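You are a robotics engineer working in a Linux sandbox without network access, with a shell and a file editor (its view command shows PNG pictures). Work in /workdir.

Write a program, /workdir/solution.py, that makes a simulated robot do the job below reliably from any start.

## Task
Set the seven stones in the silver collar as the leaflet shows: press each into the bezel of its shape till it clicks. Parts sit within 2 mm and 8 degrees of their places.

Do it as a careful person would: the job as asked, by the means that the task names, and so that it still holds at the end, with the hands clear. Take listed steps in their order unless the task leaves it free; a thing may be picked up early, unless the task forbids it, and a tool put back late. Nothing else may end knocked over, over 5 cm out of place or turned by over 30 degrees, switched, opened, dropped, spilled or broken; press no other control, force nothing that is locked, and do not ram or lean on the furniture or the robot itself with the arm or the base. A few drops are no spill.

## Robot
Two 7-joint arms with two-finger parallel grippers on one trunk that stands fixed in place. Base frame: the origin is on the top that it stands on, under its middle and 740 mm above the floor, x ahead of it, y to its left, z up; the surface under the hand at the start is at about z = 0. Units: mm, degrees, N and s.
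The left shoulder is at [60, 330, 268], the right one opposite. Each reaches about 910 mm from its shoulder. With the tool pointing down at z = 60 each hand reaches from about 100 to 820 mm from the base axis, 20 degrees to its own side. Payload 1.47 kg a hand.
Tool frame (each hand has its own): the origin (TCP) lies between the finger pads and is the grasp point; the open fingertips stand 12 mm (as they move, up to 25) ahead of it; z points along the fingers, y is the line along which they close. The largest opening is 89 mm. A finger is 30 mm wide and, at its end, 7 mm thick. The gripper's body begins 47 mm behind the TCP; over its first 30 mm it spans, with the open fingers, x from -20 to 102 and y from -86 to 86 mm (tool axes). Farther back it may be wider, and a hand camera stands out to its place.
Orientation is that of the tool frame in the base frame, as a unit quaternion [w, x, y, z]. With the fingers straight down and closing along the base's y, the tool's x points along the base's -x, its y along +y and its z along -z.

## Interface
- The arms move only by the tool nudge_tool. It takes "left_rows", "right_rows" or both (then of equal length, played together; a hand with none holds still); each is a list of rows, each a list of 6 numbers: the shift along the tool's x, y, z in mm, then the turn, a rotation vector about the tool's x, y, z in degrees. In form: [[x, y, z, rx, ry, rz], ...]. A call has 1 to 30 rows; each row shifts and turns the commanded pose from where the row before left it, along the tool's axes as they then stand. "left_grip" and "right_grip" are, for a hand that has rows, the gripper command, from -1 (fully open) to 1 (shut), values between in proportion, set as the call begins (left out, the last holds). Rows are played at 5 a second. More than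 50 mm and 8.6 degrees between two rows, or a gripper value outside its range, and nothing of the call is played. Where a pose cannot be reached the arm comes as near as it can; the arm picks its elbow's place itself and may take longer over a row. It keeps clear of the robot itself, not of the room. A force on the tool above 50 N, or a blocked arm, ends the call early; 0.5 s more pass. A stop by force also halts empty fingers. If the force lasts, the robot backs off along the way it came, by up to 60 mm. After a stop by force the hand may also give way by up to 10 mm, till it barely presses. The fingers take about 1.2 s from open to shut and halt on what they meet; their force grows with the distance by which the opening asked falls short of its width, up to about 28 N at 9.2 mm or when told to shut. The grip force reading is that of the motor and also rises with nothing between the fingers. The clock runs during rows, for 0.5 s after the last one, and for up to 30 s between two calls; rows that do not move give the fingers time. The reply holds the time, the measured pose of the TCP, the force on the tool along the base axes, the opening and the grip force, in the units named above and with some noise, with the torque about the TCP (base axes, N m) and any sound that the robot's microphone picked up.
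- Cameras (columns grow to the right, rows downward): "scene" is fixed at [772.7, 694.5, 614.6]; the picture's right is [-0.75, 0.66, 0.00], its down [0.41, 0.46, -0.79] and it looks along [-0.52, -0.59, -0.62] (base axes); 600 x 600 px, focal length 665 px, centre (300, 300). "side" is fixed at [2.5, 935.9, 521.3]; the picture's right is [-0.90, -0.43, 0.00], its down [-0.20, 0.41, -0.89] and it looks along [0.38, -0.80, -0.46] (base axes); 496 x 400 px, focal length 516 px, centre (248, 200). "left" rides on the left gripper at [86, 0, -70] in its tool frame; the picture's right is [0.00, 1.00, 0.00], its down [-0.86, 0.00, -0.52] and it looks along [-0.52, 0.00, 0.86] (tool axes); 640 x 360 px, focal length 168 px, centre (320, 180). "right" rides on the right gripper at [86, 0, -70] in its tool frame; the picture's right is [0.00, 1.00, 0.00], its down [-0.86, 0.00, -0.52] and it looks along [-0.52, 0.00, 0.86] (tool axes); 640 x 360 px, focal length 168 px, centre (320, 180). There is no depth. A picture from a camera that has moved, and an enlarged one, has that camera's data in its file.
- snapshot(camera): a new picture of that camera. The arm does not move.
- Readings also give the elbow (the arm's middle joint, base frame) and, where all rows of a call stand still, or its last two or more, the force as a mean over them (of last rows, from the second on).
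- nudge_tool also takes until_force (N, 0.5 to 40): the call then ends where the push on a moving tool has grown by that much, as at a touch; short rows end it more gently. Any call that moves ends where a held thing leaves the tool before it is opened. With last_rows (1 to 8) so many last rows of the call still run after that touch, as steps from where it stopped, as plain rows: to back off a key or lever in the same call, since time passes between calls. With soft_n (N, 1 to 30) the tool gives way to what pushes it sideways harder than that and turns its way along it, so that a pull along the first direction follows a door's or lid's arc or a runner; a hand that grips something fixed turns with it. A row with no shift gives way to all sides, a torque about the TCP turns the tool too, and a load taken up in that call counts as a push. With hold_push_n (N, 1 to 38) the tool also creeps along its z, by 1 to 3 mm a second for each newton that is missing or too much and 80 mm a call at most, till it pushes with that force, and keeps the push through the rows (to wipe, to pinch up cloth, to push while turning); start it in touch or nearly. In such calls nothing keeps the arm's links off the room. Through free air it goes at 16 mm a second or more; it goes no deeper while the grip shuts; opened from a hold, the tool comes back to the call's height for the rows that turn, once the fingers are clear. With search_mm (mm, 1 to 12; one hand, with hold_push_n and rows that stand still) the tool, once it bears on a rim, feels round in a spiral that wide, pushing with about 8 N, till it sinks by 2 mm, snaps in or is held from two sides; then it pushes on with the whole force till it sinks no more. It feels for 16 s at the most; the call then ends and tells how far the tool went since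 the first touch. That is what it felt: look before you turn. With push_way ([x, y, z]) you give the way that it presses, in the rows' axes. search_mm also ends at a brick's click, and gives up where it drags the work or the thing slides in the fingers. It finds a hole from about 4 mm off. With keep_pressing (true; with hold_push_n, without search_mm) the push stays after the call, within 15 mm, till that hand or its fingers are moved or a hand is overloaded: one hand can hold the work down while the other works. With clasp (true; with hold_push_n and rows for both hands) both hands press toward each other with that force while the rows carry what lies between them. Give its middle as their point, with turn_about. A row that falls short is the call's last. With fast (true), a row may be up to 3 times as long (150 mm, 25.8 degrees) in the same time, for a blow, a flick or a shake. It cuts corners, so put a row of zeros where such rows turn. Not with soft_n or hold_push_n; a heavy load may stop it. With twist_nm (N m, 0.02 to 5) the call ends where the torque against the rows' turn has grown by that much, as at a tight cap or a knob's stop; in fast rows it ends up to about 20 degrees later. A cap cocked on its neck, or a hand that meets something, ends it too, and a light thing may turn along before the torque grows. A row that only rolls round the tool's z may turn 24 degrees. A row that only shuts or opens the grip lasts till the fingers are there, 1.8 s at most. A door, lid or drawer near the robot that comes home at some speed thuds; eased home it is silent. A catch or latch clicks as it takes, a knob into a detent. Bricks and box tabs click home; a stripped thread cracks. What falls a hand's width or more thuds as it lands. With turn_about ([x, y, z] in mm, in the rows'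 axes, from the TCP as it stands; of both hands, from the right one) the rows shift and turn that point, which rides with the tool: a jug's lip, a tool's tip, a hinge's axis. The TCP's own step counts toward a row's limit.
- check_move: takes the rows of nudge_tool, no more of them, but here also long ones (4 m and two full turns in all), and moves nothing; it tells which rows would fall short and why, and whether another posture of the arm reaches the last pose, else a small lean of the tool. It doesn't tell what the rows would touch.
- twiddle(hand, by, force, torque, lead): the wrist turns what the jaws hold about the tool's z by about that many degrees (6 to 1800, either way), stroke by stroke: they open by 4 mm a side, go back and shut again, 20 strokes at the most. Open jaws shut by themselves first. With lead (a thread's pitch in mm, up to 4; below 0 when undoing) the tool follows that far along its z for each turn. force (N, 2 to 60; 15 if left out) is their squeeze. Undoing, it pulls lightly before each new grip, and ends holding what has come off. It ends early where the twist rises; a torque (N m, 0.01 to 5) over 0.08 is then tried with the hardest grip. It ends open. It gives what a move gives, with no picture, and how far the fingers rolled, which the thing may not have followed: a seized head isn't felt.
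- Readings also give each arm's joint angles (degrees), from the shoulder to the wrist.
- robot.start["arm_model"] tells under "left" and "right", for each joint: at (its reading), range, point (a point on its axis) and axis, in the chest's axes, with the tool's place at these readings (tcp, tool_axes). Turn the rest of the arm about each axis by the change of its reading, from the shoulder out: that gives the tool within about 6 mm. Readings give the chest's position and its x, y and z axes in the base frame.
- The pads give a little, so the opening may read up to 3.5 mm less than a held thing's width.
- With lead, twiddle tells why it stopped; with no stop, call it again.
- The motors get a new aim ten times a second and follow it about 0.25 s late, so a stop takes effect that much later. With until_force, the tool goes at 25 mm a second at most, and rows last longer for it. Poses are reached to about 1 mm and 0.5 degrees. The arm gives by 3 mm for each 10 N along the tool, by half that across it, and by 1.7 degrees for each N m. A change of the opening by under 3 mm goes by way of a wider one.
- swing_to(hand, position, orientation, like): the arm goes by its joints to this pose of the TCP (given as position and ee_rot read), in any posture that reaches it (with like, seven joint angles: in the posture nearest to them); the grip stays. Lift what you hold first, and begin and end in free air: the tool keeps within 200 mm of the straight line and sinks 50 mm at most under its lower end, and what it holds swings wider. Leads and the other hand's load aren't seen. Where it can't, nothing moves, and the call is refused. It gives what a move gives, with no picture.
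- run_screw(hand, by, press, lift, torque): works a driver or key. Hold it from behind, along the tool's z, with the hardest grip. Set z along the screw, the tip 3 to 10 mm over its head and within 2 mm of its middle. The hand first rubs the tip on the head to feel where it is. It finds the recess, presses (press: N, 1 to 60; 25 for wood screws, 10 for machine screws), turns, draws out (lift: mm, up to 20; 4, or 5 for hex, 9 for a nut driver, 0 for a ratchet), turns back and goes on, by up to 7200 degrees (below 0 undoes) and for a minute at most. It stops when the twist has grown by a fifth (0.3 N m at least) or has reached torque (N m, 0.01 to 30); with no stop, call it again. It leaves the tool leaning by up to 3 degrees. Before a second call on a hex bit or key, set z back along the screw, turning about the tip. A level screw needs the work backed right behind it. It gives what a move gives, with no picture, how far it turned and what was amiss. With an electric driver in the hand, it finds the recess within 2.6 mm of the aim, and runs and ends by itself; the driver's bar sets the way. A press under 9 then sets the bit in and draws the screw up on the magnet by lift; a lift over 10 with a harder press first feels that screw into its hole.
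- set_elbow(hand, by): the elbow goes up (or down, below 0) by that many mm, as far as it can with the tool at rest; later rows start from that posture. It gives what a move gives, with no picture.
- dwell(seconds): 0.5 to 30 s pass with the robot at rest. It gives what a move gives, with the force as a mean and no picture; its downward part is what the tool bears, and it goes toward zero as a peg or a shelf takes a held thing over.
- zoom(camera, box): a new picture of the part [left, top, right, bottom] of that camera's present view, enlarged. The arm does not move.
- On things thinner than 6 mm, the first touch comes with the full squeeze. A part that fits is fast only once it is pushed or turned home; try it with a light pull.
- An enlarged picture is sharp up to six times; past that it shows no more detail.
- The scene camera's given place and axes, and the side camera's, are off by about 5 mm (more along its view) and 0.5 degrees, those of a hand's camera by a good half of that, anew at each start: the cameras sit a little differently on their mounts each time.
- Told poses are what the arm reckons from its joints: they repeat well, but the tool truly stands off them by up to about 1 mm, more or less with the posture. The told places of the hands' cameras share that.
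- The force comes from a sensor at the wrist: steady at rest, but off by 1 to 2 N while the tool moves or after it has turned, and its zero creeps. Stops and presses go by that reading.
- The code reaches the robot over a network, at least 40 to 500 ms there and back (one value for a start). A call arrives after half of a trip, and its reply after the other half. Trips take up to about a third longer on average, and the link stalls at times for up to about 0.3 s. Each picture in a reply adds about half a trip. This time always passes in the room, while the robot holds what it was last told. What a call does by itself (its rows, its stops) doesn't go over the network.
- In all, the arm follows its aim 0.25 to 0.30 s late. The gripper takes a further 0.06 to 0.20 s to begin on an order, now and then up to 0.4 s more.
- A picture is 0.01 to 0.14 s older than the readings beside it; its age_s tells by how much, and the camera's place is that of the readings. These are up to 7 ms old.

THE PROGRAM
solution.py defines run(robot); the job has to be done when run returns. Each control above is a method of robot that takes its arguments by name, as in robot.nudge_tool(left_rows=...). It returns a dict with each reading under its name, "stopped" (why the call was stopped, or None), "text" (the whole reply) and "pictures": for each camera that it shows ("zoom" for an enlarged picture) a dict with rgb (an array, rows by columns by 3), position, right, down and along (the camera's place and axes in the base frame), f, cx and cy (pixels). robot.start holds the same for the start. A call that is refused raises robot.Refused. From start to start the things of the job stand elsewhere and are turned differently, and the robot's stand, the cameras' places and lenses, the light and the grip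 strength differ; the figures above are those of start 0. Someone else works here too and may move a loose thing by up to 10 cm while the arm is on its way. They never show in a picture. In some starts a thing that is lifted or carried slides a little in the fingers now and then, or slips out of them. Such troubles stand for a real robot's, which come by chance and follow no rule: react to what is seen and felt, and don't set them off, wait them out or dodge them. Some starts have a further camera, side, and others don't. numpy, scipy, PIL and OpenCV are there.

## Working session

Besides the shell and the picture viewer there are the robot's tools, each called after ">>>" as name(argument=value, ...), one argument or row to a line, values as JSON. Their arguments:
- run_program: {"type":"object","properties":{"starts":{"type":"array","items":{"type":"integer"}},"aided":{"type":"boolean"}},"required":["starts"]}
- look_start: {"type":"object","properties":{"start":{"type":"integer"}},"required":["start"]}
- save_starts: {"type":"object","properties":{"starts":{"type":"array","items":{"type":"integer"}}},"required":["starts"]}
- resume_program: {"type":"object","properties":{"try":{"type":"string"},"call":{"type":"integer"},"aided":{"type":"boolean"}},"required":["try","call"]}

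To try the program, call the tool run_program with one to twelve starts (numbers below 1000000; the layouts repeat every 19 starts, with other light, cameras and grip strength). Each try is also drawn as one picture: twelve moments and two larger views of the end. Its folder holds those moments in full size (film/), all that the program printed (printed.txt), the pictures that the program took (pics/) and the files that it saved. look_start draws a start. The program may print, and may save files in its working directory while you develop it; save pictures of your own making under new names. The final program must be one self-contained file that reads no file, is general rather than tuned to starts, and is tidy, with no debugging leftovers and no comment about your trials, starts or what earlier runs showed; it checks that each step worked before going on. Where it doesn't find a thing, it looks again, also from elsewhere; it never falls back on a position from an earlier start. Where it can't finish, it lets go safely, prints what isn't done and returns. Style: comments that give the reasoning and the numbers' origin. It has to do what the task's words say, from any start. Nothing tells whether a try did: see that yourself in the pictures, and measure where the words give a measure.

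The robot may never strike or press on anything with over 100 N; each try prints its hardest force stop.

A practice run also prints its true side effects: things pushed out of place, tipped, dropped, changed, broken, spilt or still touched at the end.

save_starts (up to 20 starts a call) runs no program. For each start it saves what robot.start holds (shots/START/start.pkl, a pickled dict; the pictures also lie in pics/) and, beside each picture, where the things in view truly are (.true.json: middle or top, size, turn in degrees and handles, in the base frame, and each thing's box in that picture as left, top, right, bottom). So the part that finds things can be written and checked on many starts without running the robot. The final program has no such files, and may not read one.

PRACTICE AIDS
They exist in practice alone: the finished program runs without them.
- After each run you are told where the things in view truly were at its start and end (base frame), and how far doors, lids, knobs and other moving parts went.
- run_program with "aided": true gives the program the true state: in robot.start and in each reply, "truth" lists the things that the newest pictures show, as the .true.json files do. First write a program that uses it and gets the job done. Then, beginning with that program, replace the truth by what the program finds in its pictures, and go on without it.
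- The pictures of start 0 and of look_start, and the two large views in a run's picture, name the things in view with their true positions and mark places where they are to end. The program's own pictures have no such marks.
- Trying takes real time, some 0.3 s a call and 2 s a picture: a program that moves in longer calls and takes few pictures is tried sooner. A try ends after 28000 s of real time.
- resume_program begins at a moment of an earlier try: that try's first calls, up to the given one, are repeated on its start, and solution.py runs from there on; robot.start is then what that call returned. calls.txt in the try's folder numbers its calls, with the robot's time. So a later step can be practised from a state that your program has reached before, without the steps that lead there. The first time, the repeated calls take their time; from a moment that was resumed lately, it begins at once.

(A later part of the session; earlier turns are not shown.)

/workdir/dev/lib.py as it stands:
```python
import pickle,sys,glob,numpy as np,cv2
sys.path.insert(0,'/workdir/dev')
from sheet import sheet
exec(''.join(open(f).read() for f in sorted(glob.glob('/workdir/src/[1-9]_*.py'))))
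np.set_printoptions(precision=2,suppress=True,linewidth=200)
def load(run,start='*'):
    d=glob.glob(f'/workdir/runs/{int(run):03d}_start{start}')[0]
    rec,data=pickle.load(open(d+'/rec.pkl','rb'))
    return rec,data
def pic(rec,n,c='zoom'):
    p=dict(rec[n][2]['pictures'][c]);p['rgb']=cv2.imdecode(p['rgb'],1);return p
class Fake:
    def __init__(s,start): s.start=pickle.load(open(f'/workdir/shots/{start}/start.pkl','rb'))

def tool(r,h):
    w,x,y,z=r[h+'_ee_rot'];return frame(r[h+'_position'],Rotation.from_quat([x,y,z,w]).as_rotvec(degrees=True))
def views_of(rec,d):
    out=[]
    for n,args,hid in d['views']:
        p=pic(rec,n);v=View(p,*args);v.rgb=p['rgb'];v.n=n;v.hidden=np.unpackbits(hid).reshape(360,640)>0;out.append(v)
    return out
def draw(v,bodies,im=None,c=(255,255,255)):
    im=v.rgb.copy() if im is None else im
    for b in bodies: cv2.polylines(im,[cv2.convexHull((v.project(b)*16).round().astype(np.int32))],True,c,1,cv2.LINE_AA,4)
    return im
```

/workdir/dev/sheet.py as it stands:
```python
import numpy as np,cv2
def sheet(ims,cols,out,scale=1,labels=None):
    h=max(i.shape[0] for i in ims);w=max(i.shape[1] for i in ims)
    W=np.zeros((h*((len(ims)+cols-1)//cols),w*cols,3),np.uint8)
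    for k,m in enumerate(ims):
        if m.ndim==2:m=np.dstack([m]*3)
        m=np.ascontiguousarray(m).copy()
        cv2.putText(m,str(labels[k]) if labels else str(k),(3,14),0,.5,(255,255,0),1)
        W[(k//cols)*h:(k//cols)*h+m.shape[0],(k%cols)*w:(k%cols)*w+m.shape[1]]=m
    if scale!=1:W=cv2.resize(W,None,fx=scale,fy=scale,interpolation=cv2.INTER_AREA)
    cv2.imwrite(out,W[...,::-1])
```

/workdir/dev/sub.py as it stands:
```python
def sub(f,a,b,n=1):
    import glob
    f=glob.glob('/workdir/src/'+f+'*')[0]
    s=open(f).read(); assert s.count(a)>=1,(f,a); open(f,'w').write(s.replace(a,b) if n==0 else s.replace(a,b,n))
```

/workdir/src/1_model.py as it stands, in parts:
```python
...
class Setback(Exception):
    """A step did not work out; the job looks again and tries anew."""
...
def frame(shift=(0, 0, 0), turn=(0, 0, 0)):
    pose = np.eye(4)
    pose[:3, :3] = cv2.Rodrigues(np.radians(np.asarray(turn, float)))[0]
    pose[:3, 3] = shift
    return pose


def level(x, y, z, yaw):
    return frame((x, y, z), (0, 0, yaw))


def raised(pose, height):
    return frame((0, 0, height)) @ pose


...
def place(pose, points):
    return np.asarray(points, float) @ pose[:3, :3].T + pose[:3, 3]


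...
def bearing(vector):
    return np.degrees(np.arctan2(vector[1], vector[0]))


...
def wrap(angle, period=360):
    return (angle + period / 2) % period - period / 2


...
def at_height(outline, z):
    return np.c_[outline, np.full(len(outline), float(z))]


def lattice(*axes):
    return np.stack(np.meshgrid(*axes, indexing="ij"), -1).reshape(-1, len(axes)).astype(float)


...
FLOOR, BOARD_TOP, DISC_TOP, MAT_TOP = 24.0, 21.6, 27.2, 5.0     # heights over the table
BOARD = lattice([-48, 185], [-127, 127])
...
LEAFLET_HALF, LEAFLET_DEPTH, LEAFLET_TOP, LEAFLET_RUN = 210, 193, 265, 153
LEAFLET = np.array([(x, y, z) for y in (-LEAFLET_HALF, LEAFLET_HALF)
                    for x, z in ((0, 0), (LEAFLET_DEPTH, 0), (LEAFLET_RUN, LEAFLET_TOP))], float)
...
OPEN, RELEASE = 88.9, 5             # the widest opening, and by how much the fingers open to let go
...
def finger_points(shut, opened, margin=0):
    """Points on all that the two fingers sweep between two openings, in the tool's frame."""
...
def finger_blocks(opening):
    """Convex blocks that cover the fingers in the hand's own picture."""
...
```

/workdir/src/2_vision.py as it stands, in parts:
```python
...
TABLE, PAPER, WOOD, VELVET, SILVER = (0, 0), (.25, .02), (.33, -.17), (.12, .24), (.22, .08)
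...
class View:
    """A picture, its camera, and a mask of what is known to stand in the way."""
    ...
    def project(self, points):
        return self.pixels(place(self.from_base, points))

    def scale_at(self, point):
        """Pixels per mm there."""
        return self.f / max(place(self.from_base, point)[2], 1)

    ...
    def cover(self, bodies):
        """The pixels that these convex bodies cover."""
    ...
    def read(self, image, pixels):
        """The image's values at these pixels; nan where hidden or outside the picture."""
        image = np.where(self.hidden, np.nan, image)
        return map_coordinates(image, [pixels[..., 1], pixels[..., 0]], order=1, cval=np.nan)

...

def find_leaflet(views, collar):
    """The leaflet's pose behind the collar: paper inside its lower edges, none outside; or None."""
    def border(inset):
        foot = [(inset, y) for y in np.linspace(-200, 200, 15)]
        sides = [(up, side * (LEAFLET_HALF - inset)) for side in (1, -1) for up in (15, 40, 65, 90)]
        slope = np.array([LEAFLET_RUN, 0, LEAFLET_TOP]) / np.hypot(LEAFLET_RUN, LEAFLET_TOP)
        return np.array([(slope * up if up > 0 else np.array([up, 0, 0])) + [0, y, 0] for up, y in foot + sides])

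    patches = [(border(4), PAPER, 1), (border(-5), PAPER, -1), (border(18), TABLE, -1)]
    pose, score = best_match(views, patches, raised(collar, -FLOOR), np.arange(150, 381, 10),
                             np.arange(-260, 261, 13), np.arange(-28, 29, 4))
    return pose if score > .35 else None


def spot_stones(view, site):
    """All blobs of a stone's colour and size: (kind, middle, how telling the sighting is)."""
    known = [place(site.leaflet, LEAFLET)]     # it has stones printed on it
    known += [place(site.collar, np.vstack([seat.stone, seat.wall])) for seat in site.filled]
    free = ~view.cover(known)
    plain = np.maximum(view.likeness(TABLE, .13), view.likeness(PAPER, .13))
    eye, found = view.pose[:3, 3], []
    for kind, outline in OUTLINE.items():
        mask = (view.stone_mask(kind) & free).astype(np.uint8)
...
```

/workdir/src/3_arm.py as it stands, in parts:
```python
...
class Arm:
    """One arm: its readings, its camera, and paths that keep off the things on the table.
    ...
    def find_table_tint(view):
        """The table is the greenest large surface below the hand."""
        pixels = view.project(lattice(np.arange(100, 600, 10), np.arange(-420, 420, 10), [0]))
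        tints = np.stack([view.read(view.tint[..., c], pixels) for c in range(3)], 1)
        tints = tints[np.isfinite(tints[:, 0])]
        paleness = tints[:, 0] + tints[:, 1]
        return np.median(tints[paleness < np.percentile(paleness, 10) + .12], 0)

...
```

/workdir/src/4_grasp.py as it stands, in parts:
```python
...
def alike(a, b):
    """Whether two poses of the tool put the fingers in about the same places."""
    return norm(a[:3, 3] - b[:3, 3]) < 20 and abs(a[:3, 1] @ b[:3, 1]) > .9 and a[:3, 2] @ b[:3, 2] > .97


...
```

```bash
cd /workdir; dev/lg 22 1011 120 131 | grep -v "edges\|gold" | cut -c1-220; grep calib runs/022_start1011/log.txt; cd dev; cat > t11.py <<'E'
from lib import *
rec,data=load(22,1011)
ims=[]
for d in data:
    if d['views'][-1][0] in (123,195):
        for v in views_of(rec,d):
            b=place(d['collar'],at_height(BOARD,BOARD_TOP-FLOOR))
            im=v.rgb.copy()
            for p,q in ((0,1),(0,2)):
                pts=v.project(np.linspace(b[p],b[q],50)[:20])
                cv2.polylines(im,[(pts*16).astype(np.int32)],False,(255,255,255),1,cv2.LINE_AA,4)
            ims.append(im)
            C=d['collar'];A=d['views'][0][1]
    if d['views'][-1][0]==123:
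        for n in range(115,123):
            if rec[n][0]=='zoom': 
                p=pic(rec,n);v=View(p,*A);im=p['rgb'].copy()
                for p,q in ((0,1),(0,2)):
                    pts=v.project(np.linspace(b[p],b[q],50)[:20])
                    cv2.polylines(im,[(pts*16).astype(np.int32)],False,(255,255,255),1,cv2.LINE_AA,4)
                ims.append(im);break
ims.append(ims[0]*0)
cv2.imwrite('a.png',np.vstack([np.hstack(ims[i:i+2]) for i in range(0,6,2)])[...,::-1])
E
python3 t11.py
```

```text
[120 207s] . r 6 {right: -1.0} [236.7, -89.1, 79.5] F [0.0, -0.3, -0.2] w 88.8 q [30, -19, 27, 162, 15, 36, -11] 
[121 209s] . r 6 {right: -1.0} [243.8, -94.9, 79.9] F [0.0, -0.1, 0.2] w 88.8 q [22, -20, 33, 162, 18, 37, 25] 
[122 211s] . set_e r 0 {by: 150} [243.8, -95.0, 79.9] F [0.0, -0.2, 0.1] w 88.8 q [48, -17, 5, 162, 2, 35, 37] {right: row 1}
[123 211s] STONE oval [ 229.24 -100.84 6.3 ] yaw 113.1 tilt 0.0 | err [0.24 1.16 0.3 ] dyaw 0.1 truetilt 0 cpu 0.5
[124 211s] PLAN set right (hold [-10. 0. -29.89 0. 0. 0. ] w 19.9 open 29.9 tooltilt 0, 2, roll, 58) cpu 0.0
[125 214s] . r 1 {right: 0.33} [243.8, -94.8, 80.0] F [0.0, -0.3, -0.1] w 29.6 q [48, -17, 5, 162, 2, 35, 36] 
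[127 218s] . r 8 {right: 0.33} [233.7, -92.4, 74.8] F [-0.2, 0.0, 0.2] w 29.6 q [58, -17, -4, 164, -3, 34, -11] 
[128 220s] . r 7 {right: 0.33} [225.5, -91.5, 69.4] F [-0.4, 0.3, -0.1] w 29.6 q [65, -17, -11, 164, -6, 33, -54] 
[129 220s] RECHECK ((1.0), ([-0.5 , 0.25, -0. ]), oval [ 229.66 -101.2 6.3 ] yaw 114.0 tilt 0.0 | err [0.66 0.8 0.3 ] dyaw 1.0 truetilt 0) 0.97
[130 224s] . r 11 {until_force: 5} [225.9, -92.5, 44.3] F [0.0, 0.0, 0.7] w 29.6 q [66, -11, -12, 165, -5, 26, -55] {stopp: the force on the tool changed by as much as was }
[130 224s] SETBACK in advance the fingers met something beside the oval stone
[131 225s] . r 3 [225.5, -92.6, 79.9] F [-0.3, 0.1, 0.1] w 29.6 q [65, -20, -11, 164, -6, 35, -54] 
[25 49s] calib True right [301.18 -28.72  24.  ] 0.05 [ 2.29  2.83 -2.25 -0.33 -0.   -0.02]
[48 88s] calib True left [301.25 -29.43  24.  ] 0.24 [ 3.81  0.84 -1.5   0.07 -0.42 -0.24]
[345 558s] calib True right [301.85 -28.13  24.  ] 0.09 [ 2.46  2.41 -2.31 -0.46 -0.03 -0.06]
[366 595s] calib True left [301.82 -28.82  24.  ] 0.28 [ 3.85  0.61 -1.54  0.   -0.42 -0.28]
```

View /workdir/dev/a.png

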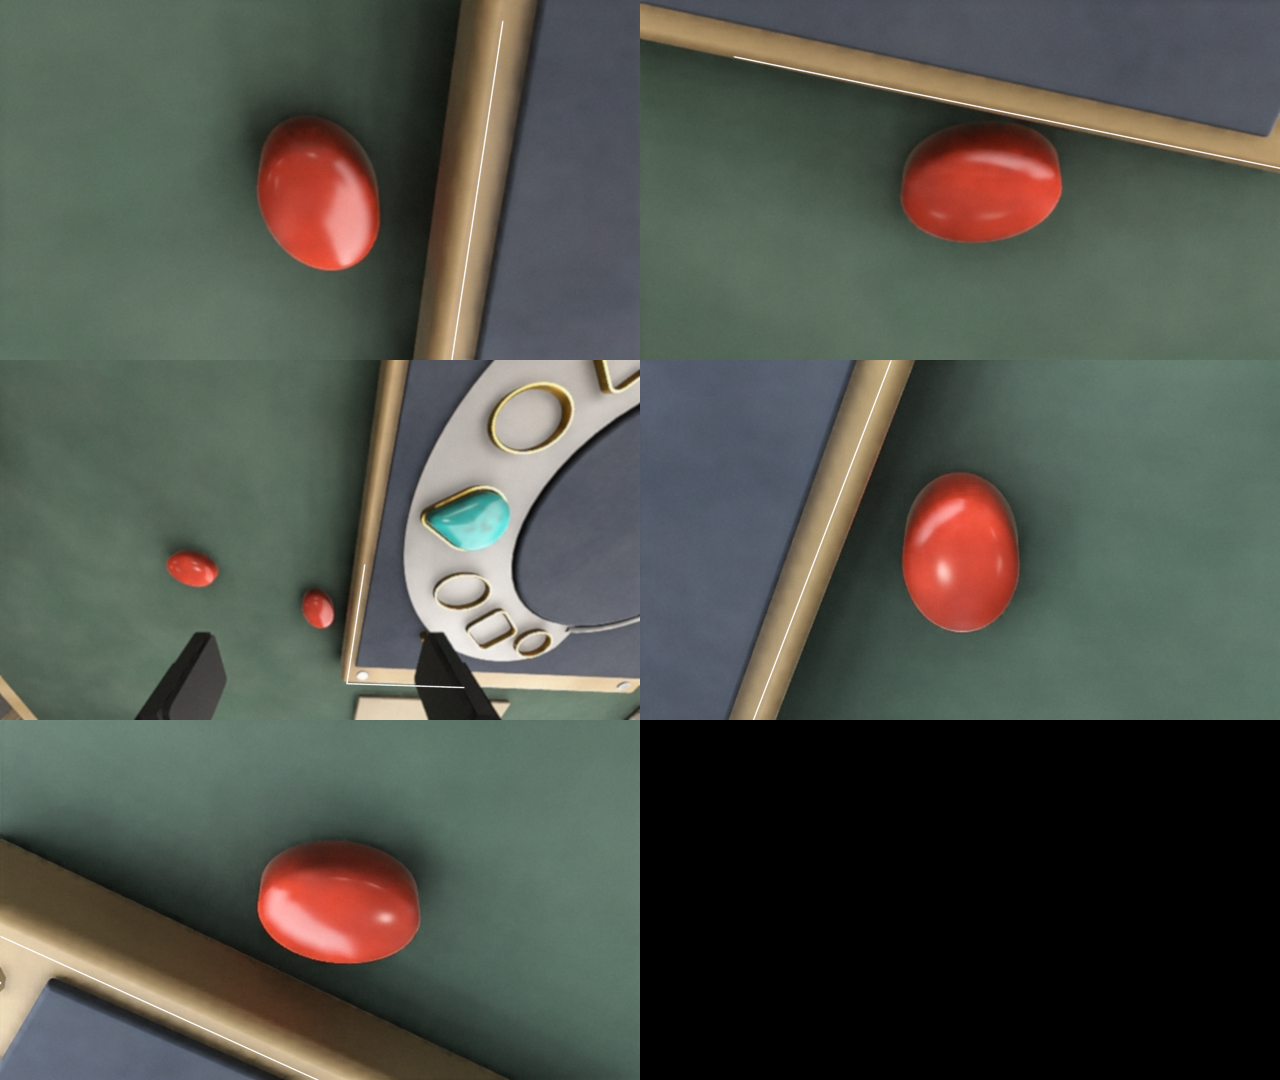

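```bash
cd /workdir/dev; grep -E "match|^\[[1-9] " ../runs/022_start1005/log.txt | cut -c1-200; grep "^\[166 \|^\[185 " ../runs/022_start1005/log.txt | cut -c100-600; cat > t12.py <<'E'
from lib import *
rec,data=load(22,1005)
print(rec[166][2]['text']); print([k for k in rec[166][2]]); print(rec[185][2]['stopped'])
d=[d for d in data if 'leaflet' in d][0]
ims=[]
for n in range(1,9):
    if rec[n][0]=='zoom':
        p=pic(rec,n);v=View(p);v.rgb=p['rgb']
        L=level(614,-243,0,-175+90)@frame((-96.5,0,0))
        im=draw(v,[place(d['leaflet'],LEAFLET)]);im=draw(v,[place(L,LEAFLET)],im,(255,0,255))
        ims.append(cv2.resize(im,None,fx=1.6,fy=1.6))
cv2.imwrite('a.png',np.vstack(ims)[...,::-1])
E
python3 t12.py
```

```text
[1 1s]    . set_e l 0 {'by': 150} [419.3, 196.2, 258.1] F [-0.1, -0.3, -0.1] w 88.8 q [58, -22, -33, 130, -12, 69, -149] {'left ': 'row 1'}
[2 8s]    . nudge l 30 {'left_grip': -1.0} [363.1, 304.6, 407.6] F [1.3, 1.4, -2.8] w 88.8 q [10, -31, -3, 116, -2, 95, 33] 
[3 10s]    . nudge l 9 {'left_grip': -1.0} [340.2, 330.5, 419.7] F [0.8, 0.7, -2.2] w 88.8 q [-6, -35, 4, 116, 2, 99, 87] 
[5 12s]    . nudge l 3 {'left_grip': -1.0} [340.3, 330.5, 419.7] F [1.0, 0.8, -2.2] w 88.8 q [-6, -35, 4, 116, 2, 99, 87] 
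[6 19s]    . nudge r 30 {'right_grip': -1.0} [379.4, -288.9, 406.9] F [0.7, -1.7, 2.4] w 88.8 q [-8, -28, 10, 114, 5, 94, 28] 
[7 21s]    . nudge r 9 {'right_grip': -1.0} [340.2, -330.3, 420.1] F [0.7, -1.3, 1.7] w 88.8 q [-24, -36, 14, 116, 8, 100, 79] 
[8 21s]   match [520.  -23.8  24. ] -90.3 2.28 cpu 0.4
[8 21s]   match [ 625.44 -170.38   24.  ] 93.8 1.19 cpu 0.3
[8 21s]   match [ 496.52 -428.12   24.  ] 85.5 0.79 cpu 0.3
[8 21s]   match [ 756.5  -136.46    0.  ] -86.3 0.39 cpu 0.3
[8 21s] leaflet err [148.76  10.24   0.  ] -1.3
[9 23s]    . set_e r 0 {'by': 150} [340.3, -330.3, 420.1] F [0.6, -1.2, 1.6] w 88.8 q [-24, -36, 14, 116, 8, 100, 79] {'right': 'row 1'}
 70, 27, 42, -28, 71, -58] {'the r': '', 'harde': '34 N'}
 67, 24, 45, -24, 70, -60] {'stopp': 'the arm was blocked (forearm on something outsid', 'the r': '', 'harde': '53 N', 'stops': 1}

time: 213.9
left_position: [339.5, 330.7, 420.1]
left_ee_rot: [-0.001, 0.708, 0.706, -0.001]
left_ft_force: [-0.2, 0.1, -0.3]
left_ft_torque: [-0.02, -0.04, 0.0]
left_grip_width: 88.8
left_grasp_force: 0.0
left_joint angles: [5.8, -34.6, -3.6, 115.9, -2.0, 98.8, 92.5]
left_elbow: [-61.9, 346.0, 539.1]
right_position: [732.5, -86.2, 33.3]
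right_ee_rot: [0.003, 0.728, 0.686, 0.0]
right_ft_force: [0.0, -0.1, -0.2]
right_ft_torque: [0.01, -0.01, 0.0]
right_grip_width: 30.0
right_grasp_force: 0.0
right_joint angles: [9.6, 70.3, 27.4, 42.5, -27.5, 71.3, -57.7]
right_elbow: [342.7, -258.0, 323.1]
right joints allow a turn about the tool's z of: [250.0, -120.0]
the right forearm leant on something, up to 34 N
chest position: [-0.0, 0.1, 268.2]
chest axes: [[1.0, 0.0, 0.0005], [0.0, 1.0, -0.0003], [-0.0005, 0.0003, 1.0]]
hardest press of base, trunk or arm so far: 34 N
['stopped', 'text', 'time', 'left_position', 'left_ee_rot', 'left_ft_force', 'left_ft_torque', 'left_grip_width', 'left_grasp_force', 'left_joint angles', 'left_elbow', 'right_position', 'right_ee_rot', 'right_ft_force', 'right_ft_torque', 'right_grip_width', 'right_grasp_force', 'right_joint angles', 'right_elbow', "right joints allow a turn about the tool's z of", 'the right forearm leant on something, up to 34 N', 'chest position', 'chest axes', 'hardest press of base, trunk or arm so far', 'truth', 'pictures']
stopped in row 4 (right hand): the arm was blocked (forearm on something outside); the commanded pose is now the measured one
```

View /workdir/dev/a.png

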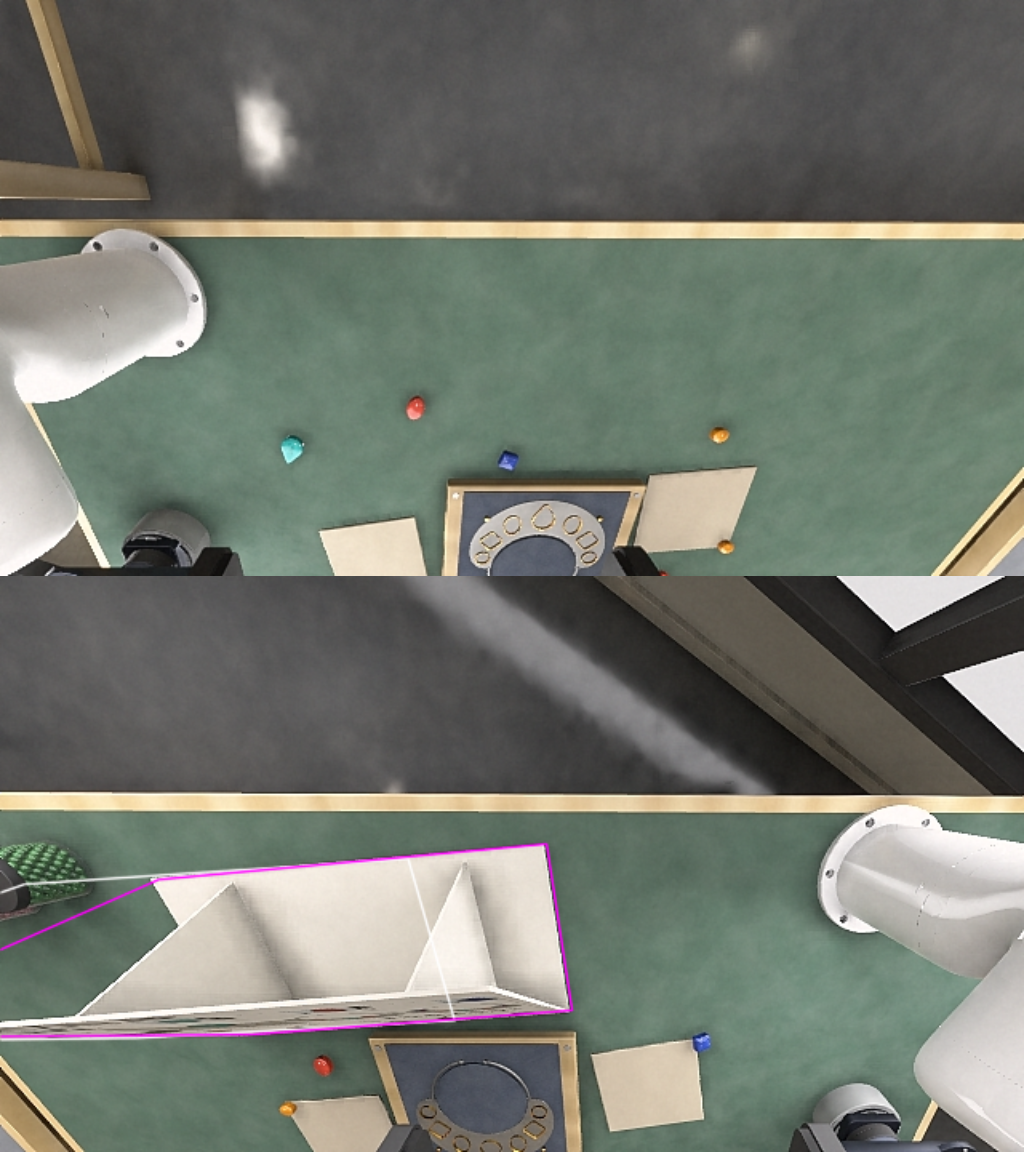

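```bash
cd /workdir/dev; cat > t13.py <<'E'
from lib import *
import os
f='lcases.pkl';C=pickle.load(open(f,'rb')) if os.path.exists(f) else {}
for d in sorted(glob.glob('/workdir/runs/*/rec.pkl')):
    k=d.split('/')[-2];r,s=k.split('_start')
    if k in C or int(r)<11 or not s.isdigit(): continue
    rec,data=load(r,s)
    if rec[0][2]['time']>1: C[k]=None;continue
    z=[n for n in range(len(rec)) if rec[n][0]=='zoom'][:2]
    t=[t for n in [0]+z for t in rec[n][2].get('truth') or [] if t['name']=='leaflet']
    L=[]
    for n in z:
        h=rec[n][1]['camera'];tint=Arm.find_table_tint(View(pic(rec,0,h)))
        L.append((pic(rec,n),tint,tool(rec[n][2],h)))
    C[k]=(L,t[0],[d for d in data if 'collar' in d][0]['collar']) if t and any('collar' in d for d in data) else None
pickle.dump(C,open(f,'wb'))
def views(L):
    out=[]
    for p,tint,T in L:
        v=View(p,tint);v.rgb=p['rgb'];v.hidden=v.cover([place(T,b) for b in finger_blocks(OPEN)]);out.append(v)
    return out
if __name__=='__main__':
    bm=best_match
    def best_match(*a):
        global SC
        r=bm(*a);SC=r;return r
    import lib; lib.best_match=best_match
    E=[]
    for k,c in C.items():
        if not c: continue
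        L,t,collar=c
        find_leaflet(views(L),collar);r,sc=SC
        e=np.r_[(place(r,[96.5,0,133])-t['centre'])[:2],wrap(bearing(r[:,0])-90-t['yaw']),sc];E.append(e)
        if norm(e[:2])>8 or int(k.split('start')[1])%19==17 or sc<float(sys.argv[1]): print(k,int(k.split('start')[1])%19,e)
    E=np.array(E);print(len(E),E.mean(0),E.std(0),np.sort(E[:,3])[:10])
E
time python3 t13.py .45
```

```text
Traceback (most recent call last):
  File "/workdir/dev/t13.py", line 14, in <module>
    L.append((pic(rec,n),tint,tool(rec[n][2],h)))
                              ~~~~^^^^^^^^^^^^^
  File "/workdir/dev/lib.py", line 16, in tool
    w,x,y,z=r[h+'_ee_rot'];return frame(r[h+'_position'],Rotation.from_quat([x,y,z,w]).as_rotvec(degrees=True))
            ~^^^^^^^^^^^^^
KeyError: 'left_ee_rot'

real	0m0.423s
user	0m0.507s
sys	0m0.064s
```

```bash
cd /workdir/dev; sed -i "s/tool(rec\[n\]\[2\],h)/tool([rec[m][2] for m in range(n) if h+'_ee_rot' in rec[m][2]][-1],h)/" t13.py; time python3 t13.py .45
```

```text
012_start10 10 [1.78 8.2  1.2  0.62]
012_start17 17 [95.42  5.66 -1.56  0.41]
013_start4 4 [7.36 5.59 2.51 0.45]
017_start12 12 [ 6.65  6.53 -0.59  0.65]
019_start15 15 [0.61 9.14 0.8  0.69]
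019_start16 16 [ 6.59  7.09 -0.47  0.57]
020_start16 16 [ 6.61  8.12 -0.49  0.56]
021_start12 12 [ 6.76  7.79 -0.58  0.66]
021_start16 16 [ 6.58  7.   -0.46  0.6 ]
022_start1003 15 [ 4.39 11.    0.8   0.69]
022_start1005 17 [97.84  7.06 -1.14  0.43]
36 [8.28 3.45 0.09 0.65] [21.58  3.59  0.78  0.09] [0.41 0.43 0.45 0.53 0.53 0.56 0.57 0.6  0.61 0.61]
real	0m13.934s
user	0m12.907s
sys	0m0.938s
```

```bash
cd /workdir/dev; python3 - <<'E'
import re
f='/workdir/src/2_vision.py';s=open(f).read()
a=s.index('def find_leaflet');b=s.index('def spot_stones')
s=s[:a]+'''def find_leaflet(views, collar):
    """The leaflet's pose behind the collar; or None. From whatever side it is seen, there
    is paper and no table just inside the edges of its base and its face, and the reverse outside."""
    def border(inset):
        half, slope = LEAFLET_HALF - inset, LEAFLET_RUN / LEAFLET_TOP
        return np.vstack([lattice([inset, LEAFLET_DEPTH - inset], np.linspace(-190, 190, 12), [0]),
                          lattice(np.linspace(20, LEAFLET_DEPTH - 20, 8), [-half, half], [0]),
                          [(slope * z, y, z) for y in (-half, half) for z in range(20, 150, 25)]])

    patches = [(border(4), PAPER, 1), (border(-4), PAPER, -1),
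               (border(4), TABLE, -1), (border(-4), TABLE, 1), (border(18), TABLE, -1), (border(-18), TABLE, .5)]
    pose, score = best_match(views, patches, raised(collar, -FLOOR), np.arange(150, 381, 10),
                             np.arange(-260, 261, 13), np.arange(-28, 29, 4))
    return pose if score > .35 else None


'''+s[b:]
open(f,'w').write(s)
E
time python3 t13.py .9
```

```text
012_start17 17 [-4.23 -0.4  -0.06  1.02]
022_start1005 17 [ 3.52  1.16 -0.2   1.2 ]
36 [1.17 0.85 0.11 1.11] [3.03 1.98 0.63 0.08] [0.91 0.94 0.97 1.02 1.03 1.03 1.03 1.04 1.05 1.06]
real	0m26.570s
user	0m25.573s
sys	0m1.191s
```

```bash
cd /workdir/dev; sed -i 's/return pose if score > .35 else None/return pose if score > .75 else None/' ../src/2_vision.py; cat > t14.py <<'E'
from t13 import *
import lib
bm=best_match
def best_match(*a):
    global SC,A
    r=bm(*a);SC=r;A=a;return r
lib.best_match=best_match
for k,c in C.items():
    if not c: continue
    L,t,collar=c;V=views(L)
    find_leaflet(V,collar);r,sc=SC
    o=[bm(V,A[1],r,[-3,0,3],[d,d+.01],[-1,0,1])[1] for d in (-100,-25,25,100)]
    print(k[9:],int(k.split('start')[1])%19,round(sc,2),np.array(o),end=' | ' if len(k)%1 else '\n') if max(o)>sc-.25 else 0
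E
python3 t14.py
```

```text
18 18 0.97 [0.27 0.72 0.48 0.3 ]
```

```bash
cd /workdir; grep -l "'harde'" runs/0[12]*/log.txt | while read f; do echo $f $(grep -o "'harde': '[0-9]* N" $f | tail -1); done; cd dev; cat > t15.py <<'E'
from lib import *
# profile across the board's edges at several heights, from close views
rows=[]
for r,s in ((22,1011),(22,1001),(21,6),(22,1012)):
    rec,data=load(r,s)
    C=[d for d in data if 'collar' in d][0]['collar']
    args={}
    for d in data:
        for n,a,_ in d['views']: args.setdefault(rec[n][1]['camera'],a)
    print(s,C[:3,3],bearing(C[:,0]),[ (t['centre'],t['size']) for t in rec[0][2]['truth'] if 'collar' in t['name']])
    if s!=1011: continue
    for n in range(10,300):
        if rec[n][0]!='zoom': continue
        p=pic(rec,n);v=View(p,*args[rec[n][1]['camera']])
        c=place(C,[-50,-72,9]);u=v.project(c)
        if v.scale_at(c)<3 or not(40<u[0]<600 and 40<u[1]<320): continue
        x,z=np.meshgrid(np.arange(-65,-30,.125),np.arange(26,-4,-.125))
        px=v.project(place(C,np.stack([x,0*x-92,z],-1))).astype(np.float32)
        im=cv2.remap(p['rgb'],px[...,0],px[...,1],cv2.INTER_LINEAR)
        for xx in range(-65,-30,5):
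            for zz in range(0,26,5): cv2.circle(im,((xx+65)*8,(26-zz)*8),2 if xx==-50 else 1,(255,255,255),-1)
        rows.append(im)
print(len(rows))
rows=rows[:12]
cv2.imwrite('a.png',np.vstack([np.hstack(rows[i:i+4]) for i in range(0,12,4)])[...,::-1])
E
python3 t15.py
```

```text
runs/010_start17/log.txt 'harde': '42 N
runs/011_start17/log.txt 'harde': '59 N
runs/022_start1005/log.txt 'harde': '53 N
1011 [301.25 -29.43  24.  ] 0.23785818800937414 [([363.0, -30.0, 25.0], [191.0, 185.0, 7.0])]
1001 [301.3   19.69  24.  ] -0.13200054581326034 [([363.0, 20.0, 25.0], [191.0, 185.0, 7.0])]
6 [301.93  20.17  24.  ] 0.1351438646370863 [([363.0, 20.0, 25.0], [191.0, 185.0, 7.0])]
1012 [300.78  70.1   24.  ] -0.09849802414533455 [([363.0, 70.0, 25.0], [191.0, 185.0, 7.0])]
14
```

View /workdir/dev/a.png

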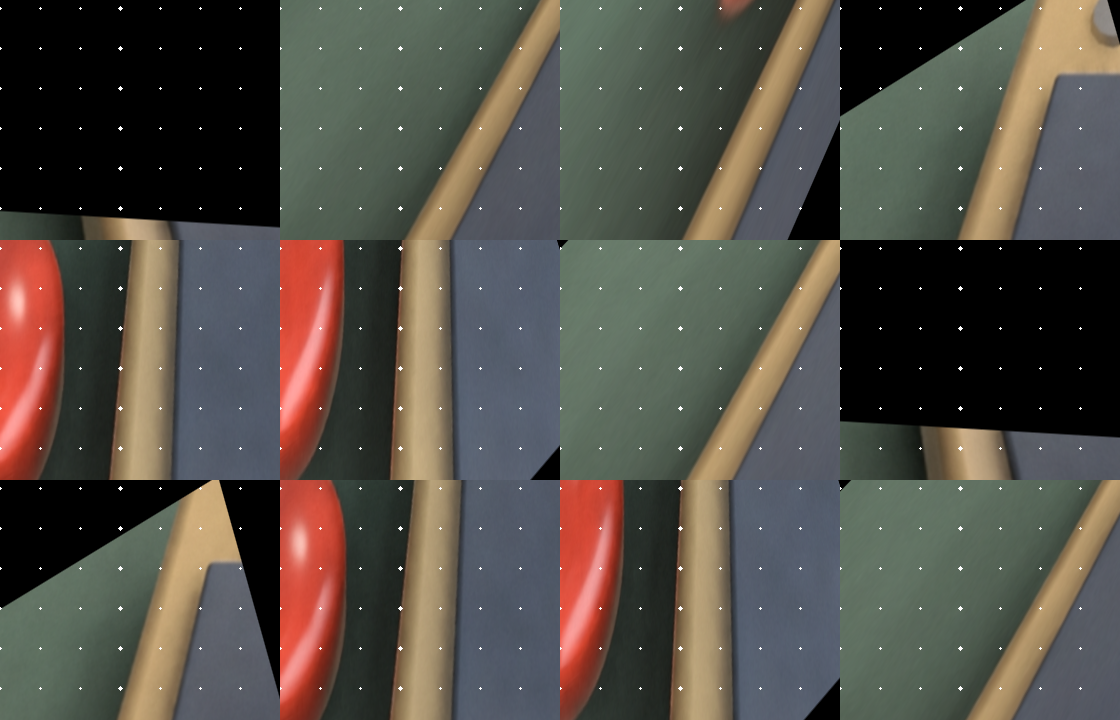

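```bash
cd /workdir/dev; cat > t15.py <<'E'
from lib import *
out={}
for r,s in [(22,s) for s in range(1001,1013)]:
    rec,data=load(r,s)
    C=[d for d in data if 'collar' in d][0]['collar']
    args={}
    for d in data:
        for n,a,_ in d['views']: args.setdefault(rec[n][1]['camera'],a)
    for n in range(10,len(rec)):
        if rec[n][0]!='zoom' or rec[n][1]['camera'] not in args: continue
        p=rec[n][2]['pictures']['zoom'];eye=place(inv(C),p['position'])
        for name,ax,e,sg in (('front',0,-50,-1),('back',0,188,1),('left',1,130,1),('right',1,-130,-1)):
            if abs(eye[ax]-e)>(12 if name!='back' else 30) or eye[2]>250: continue
            v=View(pic(rec,n),*args[rec[n][1]['camera']]);eye=place(inv(C),v.pose[:3,3])
            T=v.tint[...,0]
            for o in (np.arange(-100,101,25) if ax==0 else np.arange(-30,170,25)):
                t=e+sg*np.arange(-6,8,.1);P=np.zeros((len(t),3));P[:,ax]=t;P[:,1-ax]=o;P[:,2]=-10 if (eye[ax]-e)*sg<0 else -20
                val=v.read(T,v.project(place(C,P)))
                if np.isfinite(val).all() and val[:20].max()>.25 and abs(val[-20:]).max()<.08:
                    out.setdefault(name,[]).append(t[np.nonzero(val>.17)[0][-1]])
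for k,a in out.items(): print(k,len(a),np.percentile(a,[10,50,90]))
rec,data=load(22,1011)
# finger profile: cut at tool x=+15
d=[d for d in data if 'pose' in d and d['views'][0][0]==129][0]
ims=[]
for n in (0,):
    p=pic(rec,0,'right');v=View(p,*d['views'][0][1]);T=tool(rec[0][2],'right')
    for xx in (15,):
        y,z=np.meshgrid(np.arange(35,95,.1),np.arange(-45,20,.1))
        px=v.project(place(T,np.stack([0*y+xx,y,z],-1))).astype(np.float32)
        im=cv2.remap(p['rgb'],px[...,0],px[...,1],cv2.INTER_CUBIC)
        im=(255*(im/255.)**.6).astype(np.uint8)
        for q in finger_points(OPEN,OPEN): cv2.circle(im,(int((q[1]-35)*10),int((q[2]+45)*10)),3,(255,0,255),-1)
        ims.append(im)
cv2.imwrite('a.png',np.hstack(ims)[...,::-1])
E
python3 t15.py
```

```text
back 185 [184.4 184.6 185.6]
right 11 [-130.8 -130.5 -130.3]
front 22 [-52.07 -51.45 -50.91]
left 11 [130.2 130.4 130.6]
```

View /workdir/dev/a.png

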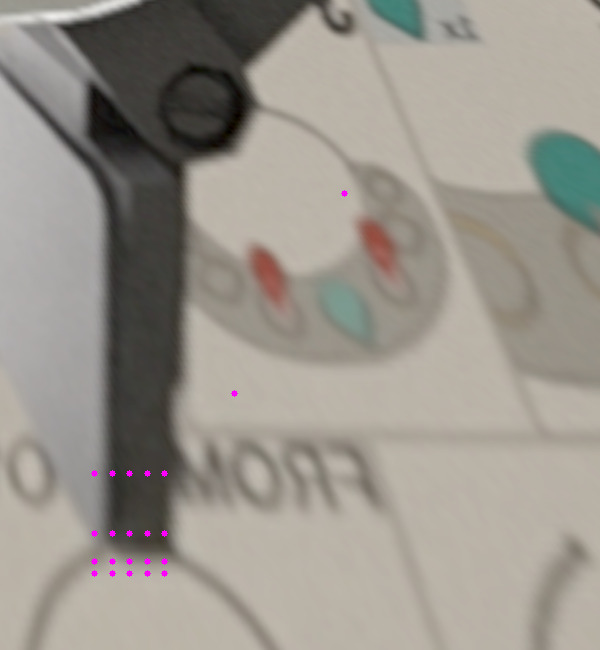

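```bash
cd /workdir/dev; python3 - <<'E'
from sub import sub
sub('1','BOARD = lattice([-48, 185], [-127, 127])','BOARD = lattice([-52, 186], [-131, 131])')
sub('3','''        if self.grasp and not self.holding:
            raise Setback(f"the {self.grasp.kind} stone is no longer''','''        if "leant on" in self.reply["text"]:
            raise Setback(f"the {self.side} arm touched something")
        if self.grasp and not self.holding:
            raise Setback(f"the {self.grasp.kind} stone is no longer''')
sub('3',"# the tool's poses in grasps that failed","# the tool's poses in the grasps that failed since a stone last came up")
sub('4','''            # The narrower the pinch, the less a stone tends to twist out of it.
            strain += 6 * width + lean_to_lay ** 2 / 90 + 40 * sum(alike(rough, miss) for miss in site.misses)
''','''            misses = sum(alike(rough, miss) for miss in site.misses)
            if firm and misses > 1:     # by way of the disc there are other grasps to try
                continue
            # The narrower the pinch, the less a stone tends to twist out of it.
            strain += 6 * width + lean_to_lay ** 2 / 90 + 40 * misses
''')
sub('5','''        site.misses.append(grasp.tool)      # struck out again once the stone is up
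''','''        site.misses.append(grasp.tool)      # till the stone is up
''')
sub('5','site.misses.pop()','site.misses.clear()')
E
python3 t2.py | grep -iv "xx" | cut -c1-140 | grep -i "none\|fail"; ./sp 22 1009; ./sp 22 1007; ./sp 22 1010 | tail -22
```

```text
2 te set l0 0.1s | ov LAY l25 1.4s | ov set l0 0.1s | sq LAY l30 1.3s | sq set l0 0.1s | ro LAY l35 1.4s | ro NONE [189. 169.   6.] 1.7s
[72] teardrop [200 -62 11 ] yaw 78 tilt 0 | dyaw 0 T 0 
[73] PLAN set right w 26 open 36 tt 0, 0, roll, 1 
[95] SET teardrop 0
[103] oval [ 285 -148 10] yaw 143 tilt 21 | dyaw 1 T 21 
[104] PLAN set right w 19 open 29 tt 21, 2, roll, -75 
[127] SET oval 2
[144] oval, [107, 188, 9 ], None 
[144] !! oval stones outline is unclear
[147] !! oval stone is not where it was expected
[157] oval [111 134 6 ] yaw 73 tilt 0 | dyaw 0 T 0 
[158] PLAN lay left w 19 open 29 tt 10, [201, -74, 28, -31, 5, 8], [347, -37, 55, 7, -1, 9] 
[181] oval [337 120 33 ] yaw 148 tilt 0 | err [-1 0 0 ] dyaw -1 T 0 
[182] PLAN set left w 19 open 29 tt 0, 1, roll, 6 
[203] SET oval 1
[217] square [265 -95 10 ] yaw 80 tilt 19 | dyaw 2 T 19 
[218] PLAN set right w 20 open 30 tt 20, 4, roll, 31 
[239] SET square 4
[254] square [153 237 6 ] yaw 80 tilt 0 | dyaw 0 T 0 
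[255] PLAN lay left w 20 open 30 tt 30, [133, -43, 31, 34, -16, 24], [351, -36, 58, 6, -3, 29] 
[277] square [338 120 33 ] yaw 60 tilt 0 | dyaw 0 T 0 
[278] PLAN set left w 20 open 30 tt 0, 3, roll, 7 
[299] SET square 3
[308] round [157 329 6 ] yaw -1 tilt 0 | dyaw 0 T 0 
[309] PLAN lay left w 18 open 28 tt 35, [101, 0, 29, 0, 0, 35 ], [353, -36, 57, 6, -4, 34] 
[332] round [338 121 33 ] yaw -9 tilt 0 | err [-1 0 0 ] dyaw 0 T 0 
[333] PLAN set left w 18 open 28 tt 0, 6, roll, -3 
[354] SET round 6
[362] round [189 169 6 ] yaw -22 tilt 0 | dyaw 0 T 0 
[362] PLAN lay left None 
[362] !! left hand finds no grip on the round stone
[369] round [189 169 6] yaw 24 tilt 2 | dyaw 0 T 0 
[369] PLAN lay left None 
[369] !! left hand finds no grip on the round stone
[385] round [188 169 6 ] yaw -1 tilt 0 | dyaw 0 T 0 
[386] PLAN set right w 18 open 28 tt 0, 5, roll, -78 
[409] SET round 5
[65] teardrop [ 459 -114 11] yaw -121 tilt 0 | err [-1 0 0] dyaw 0 T 0 
[66] PLAN set right w 26 open 36 tt 0, 0, roll, 16 
[90] SET teardrop 0
[104] oval [454 465 6 ] yaw 103 tilt 0 | dyaw 0 T 0 
[105] PLAN set left w 19 open 29 tt 0, 1, roll, 84 
[115] !! oval stone is no longer in the fingers
[120] !! oval stone is not where it was expected
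[128] oval [447 430 6 ] yaw 75 tilt 0 | dyaw 0 T 0 
[129] PLAN set left w 19 open 29 tt 0, 1, roll, 61 
[142] !! oval stone is no longer in the fingers
[152] oval [309 211 30] yaw 2 tilt 3 | err [0 0 -1] dyaw 1 T 0 
[157] SET oval 1
[170] oval [ 368 -164 10] yaw 16 tilt 19 | dyaw -3 T 19 
[171] PLAN set right w 19 open 29 tt 20, 2, roll, -9 
[179] !! oval stone is no longer in the fingers
[189] oval [ 369 -162 10 ] yaw 15 tilt 20 | dyaw -3 T 20 
[190] PLAN set right w 19 open 29 tt 21, 2, roll, -10 
[212] SET oval 2
[229] square [168 431 9 ] yaw 47 tilt 16 | dyaw 1 T 15 
[230] PLAN lay left w 20 open 30 tt 26, [150, 44, 34, 0, -6, 24], [371, -26, 58, -3, 2, 34] 
[254] square [388 170 33 ] yaw 59 tilt 0 | dyaw 0 T 0 
[255] PLAN set left w 20 open 30 tt 0, 4, roll, -4 
[265] !! square stone is no longer in the fingers
[270] !! square stone is not where it was expected
[278] square [222 44 6 ] yaw 57 tilt 0 | dyaw 0 T 0 
[279] PLAN set left w 20 open 30 tt 0, 4, roll, 28 
[300] SET square 4
[308] square [365 150 33 ] yaw 53 tilt 0 | dyaw 0 T 0 
[309] PLAN set left w 20 open 30 tt 0, 3, roll, -6 
[330] SET square 3
[339] round [208 197 6 ] yaw 3 tilt 0 | dyaw 0 T 0 
[340] PLAN lay left w 18 open 28 tt 10, [197, -41, 28, 0, 0, 10 ], [364, -25, 55, -4, 0, 9] 
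[361] round [388 169 33 ] yaw 0 tilt 0 | dyaw 0 T 0 
[362] PLAN set left w 18 open 28 tt 0, 6, roll, -4 
[383] SET round 6
[393] round [185 150 6 ] yaw -1 tilt 0 | dyaw 0 T 0 
[394] PLAN lay left w 18 open 28 tt 5, [221, -55, 28, -6, 0, 4], [367, -25, 55, -3, 0, 4] 
[416] round [388 169 33 ] yaw -5 tilt 0 | dyaw 0 T 0 
[417] PLAN set left w 18 open 28 tt 0, 5, roll, 6 
[438] SET round 5
[273] !! square stone is no longer in the fingers
[278] !! square stone is not where it was expected
[286] square [316 132 11] yaw 50 tilt 0 | dyaw 0 T 0 
[287] PLAN set left w 20 open 30 tt 0, 3, roll, -2 
[308] SET square 3
[317] round [214 282 6 ] yaw -5 tilt 0 | dyaw 0 T 0 
[318] PLAN lay left w 18 open 28 tt 20, [160, -16, 30, -3, 1, 19], [485, -47, 57, 2, 0, 19] 
[329] !! round stone is no longer in the fingers
[333] !! round stone is not where it was expected
[341] round [131 133 6 ] yaw 0 tilt 0 | dyaw 0 T 0 
[342] PLAN lay left w 18 open 28 tt 10, [208, -70, 28, -4, 0, 9], [486, -47, 55, 2, 0, 9] 
[350] !! round stone is no longer in the fingers
[360] round [125 129 6 ] yaw 4 tilt 0 | dyaw 0 T 0 
[361] PLAN lay left w 18 open 28 tt 10, [210, -72, 28, 31, -5, 8], [486, -47, 55, 2, 0, 9] 
[383] round [388 -30 33 ] yaw 7 tilt 0 | dyaw 0 T 0 
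[384] PLAN set left w 18 open 28 tt 0, 6, roll, -5 
[405] SET round 6
[431] round [389 110 6] yaw 173 tilt 1 | dyaw 0 T 0 
[432] PLAN lay left w 18 open 28 tt 10, [393, -32, 30, -64, 8, 5 ], [481, -47, 57, 2, 0, 9] 
[454] round [387 -29 33 ] yaw 2 tilt 0 | dyaw 0 T 0 
[455] PLAN set left w 18 open 28 tt 0, 5, roll, 5 
[476] SET round 5
```

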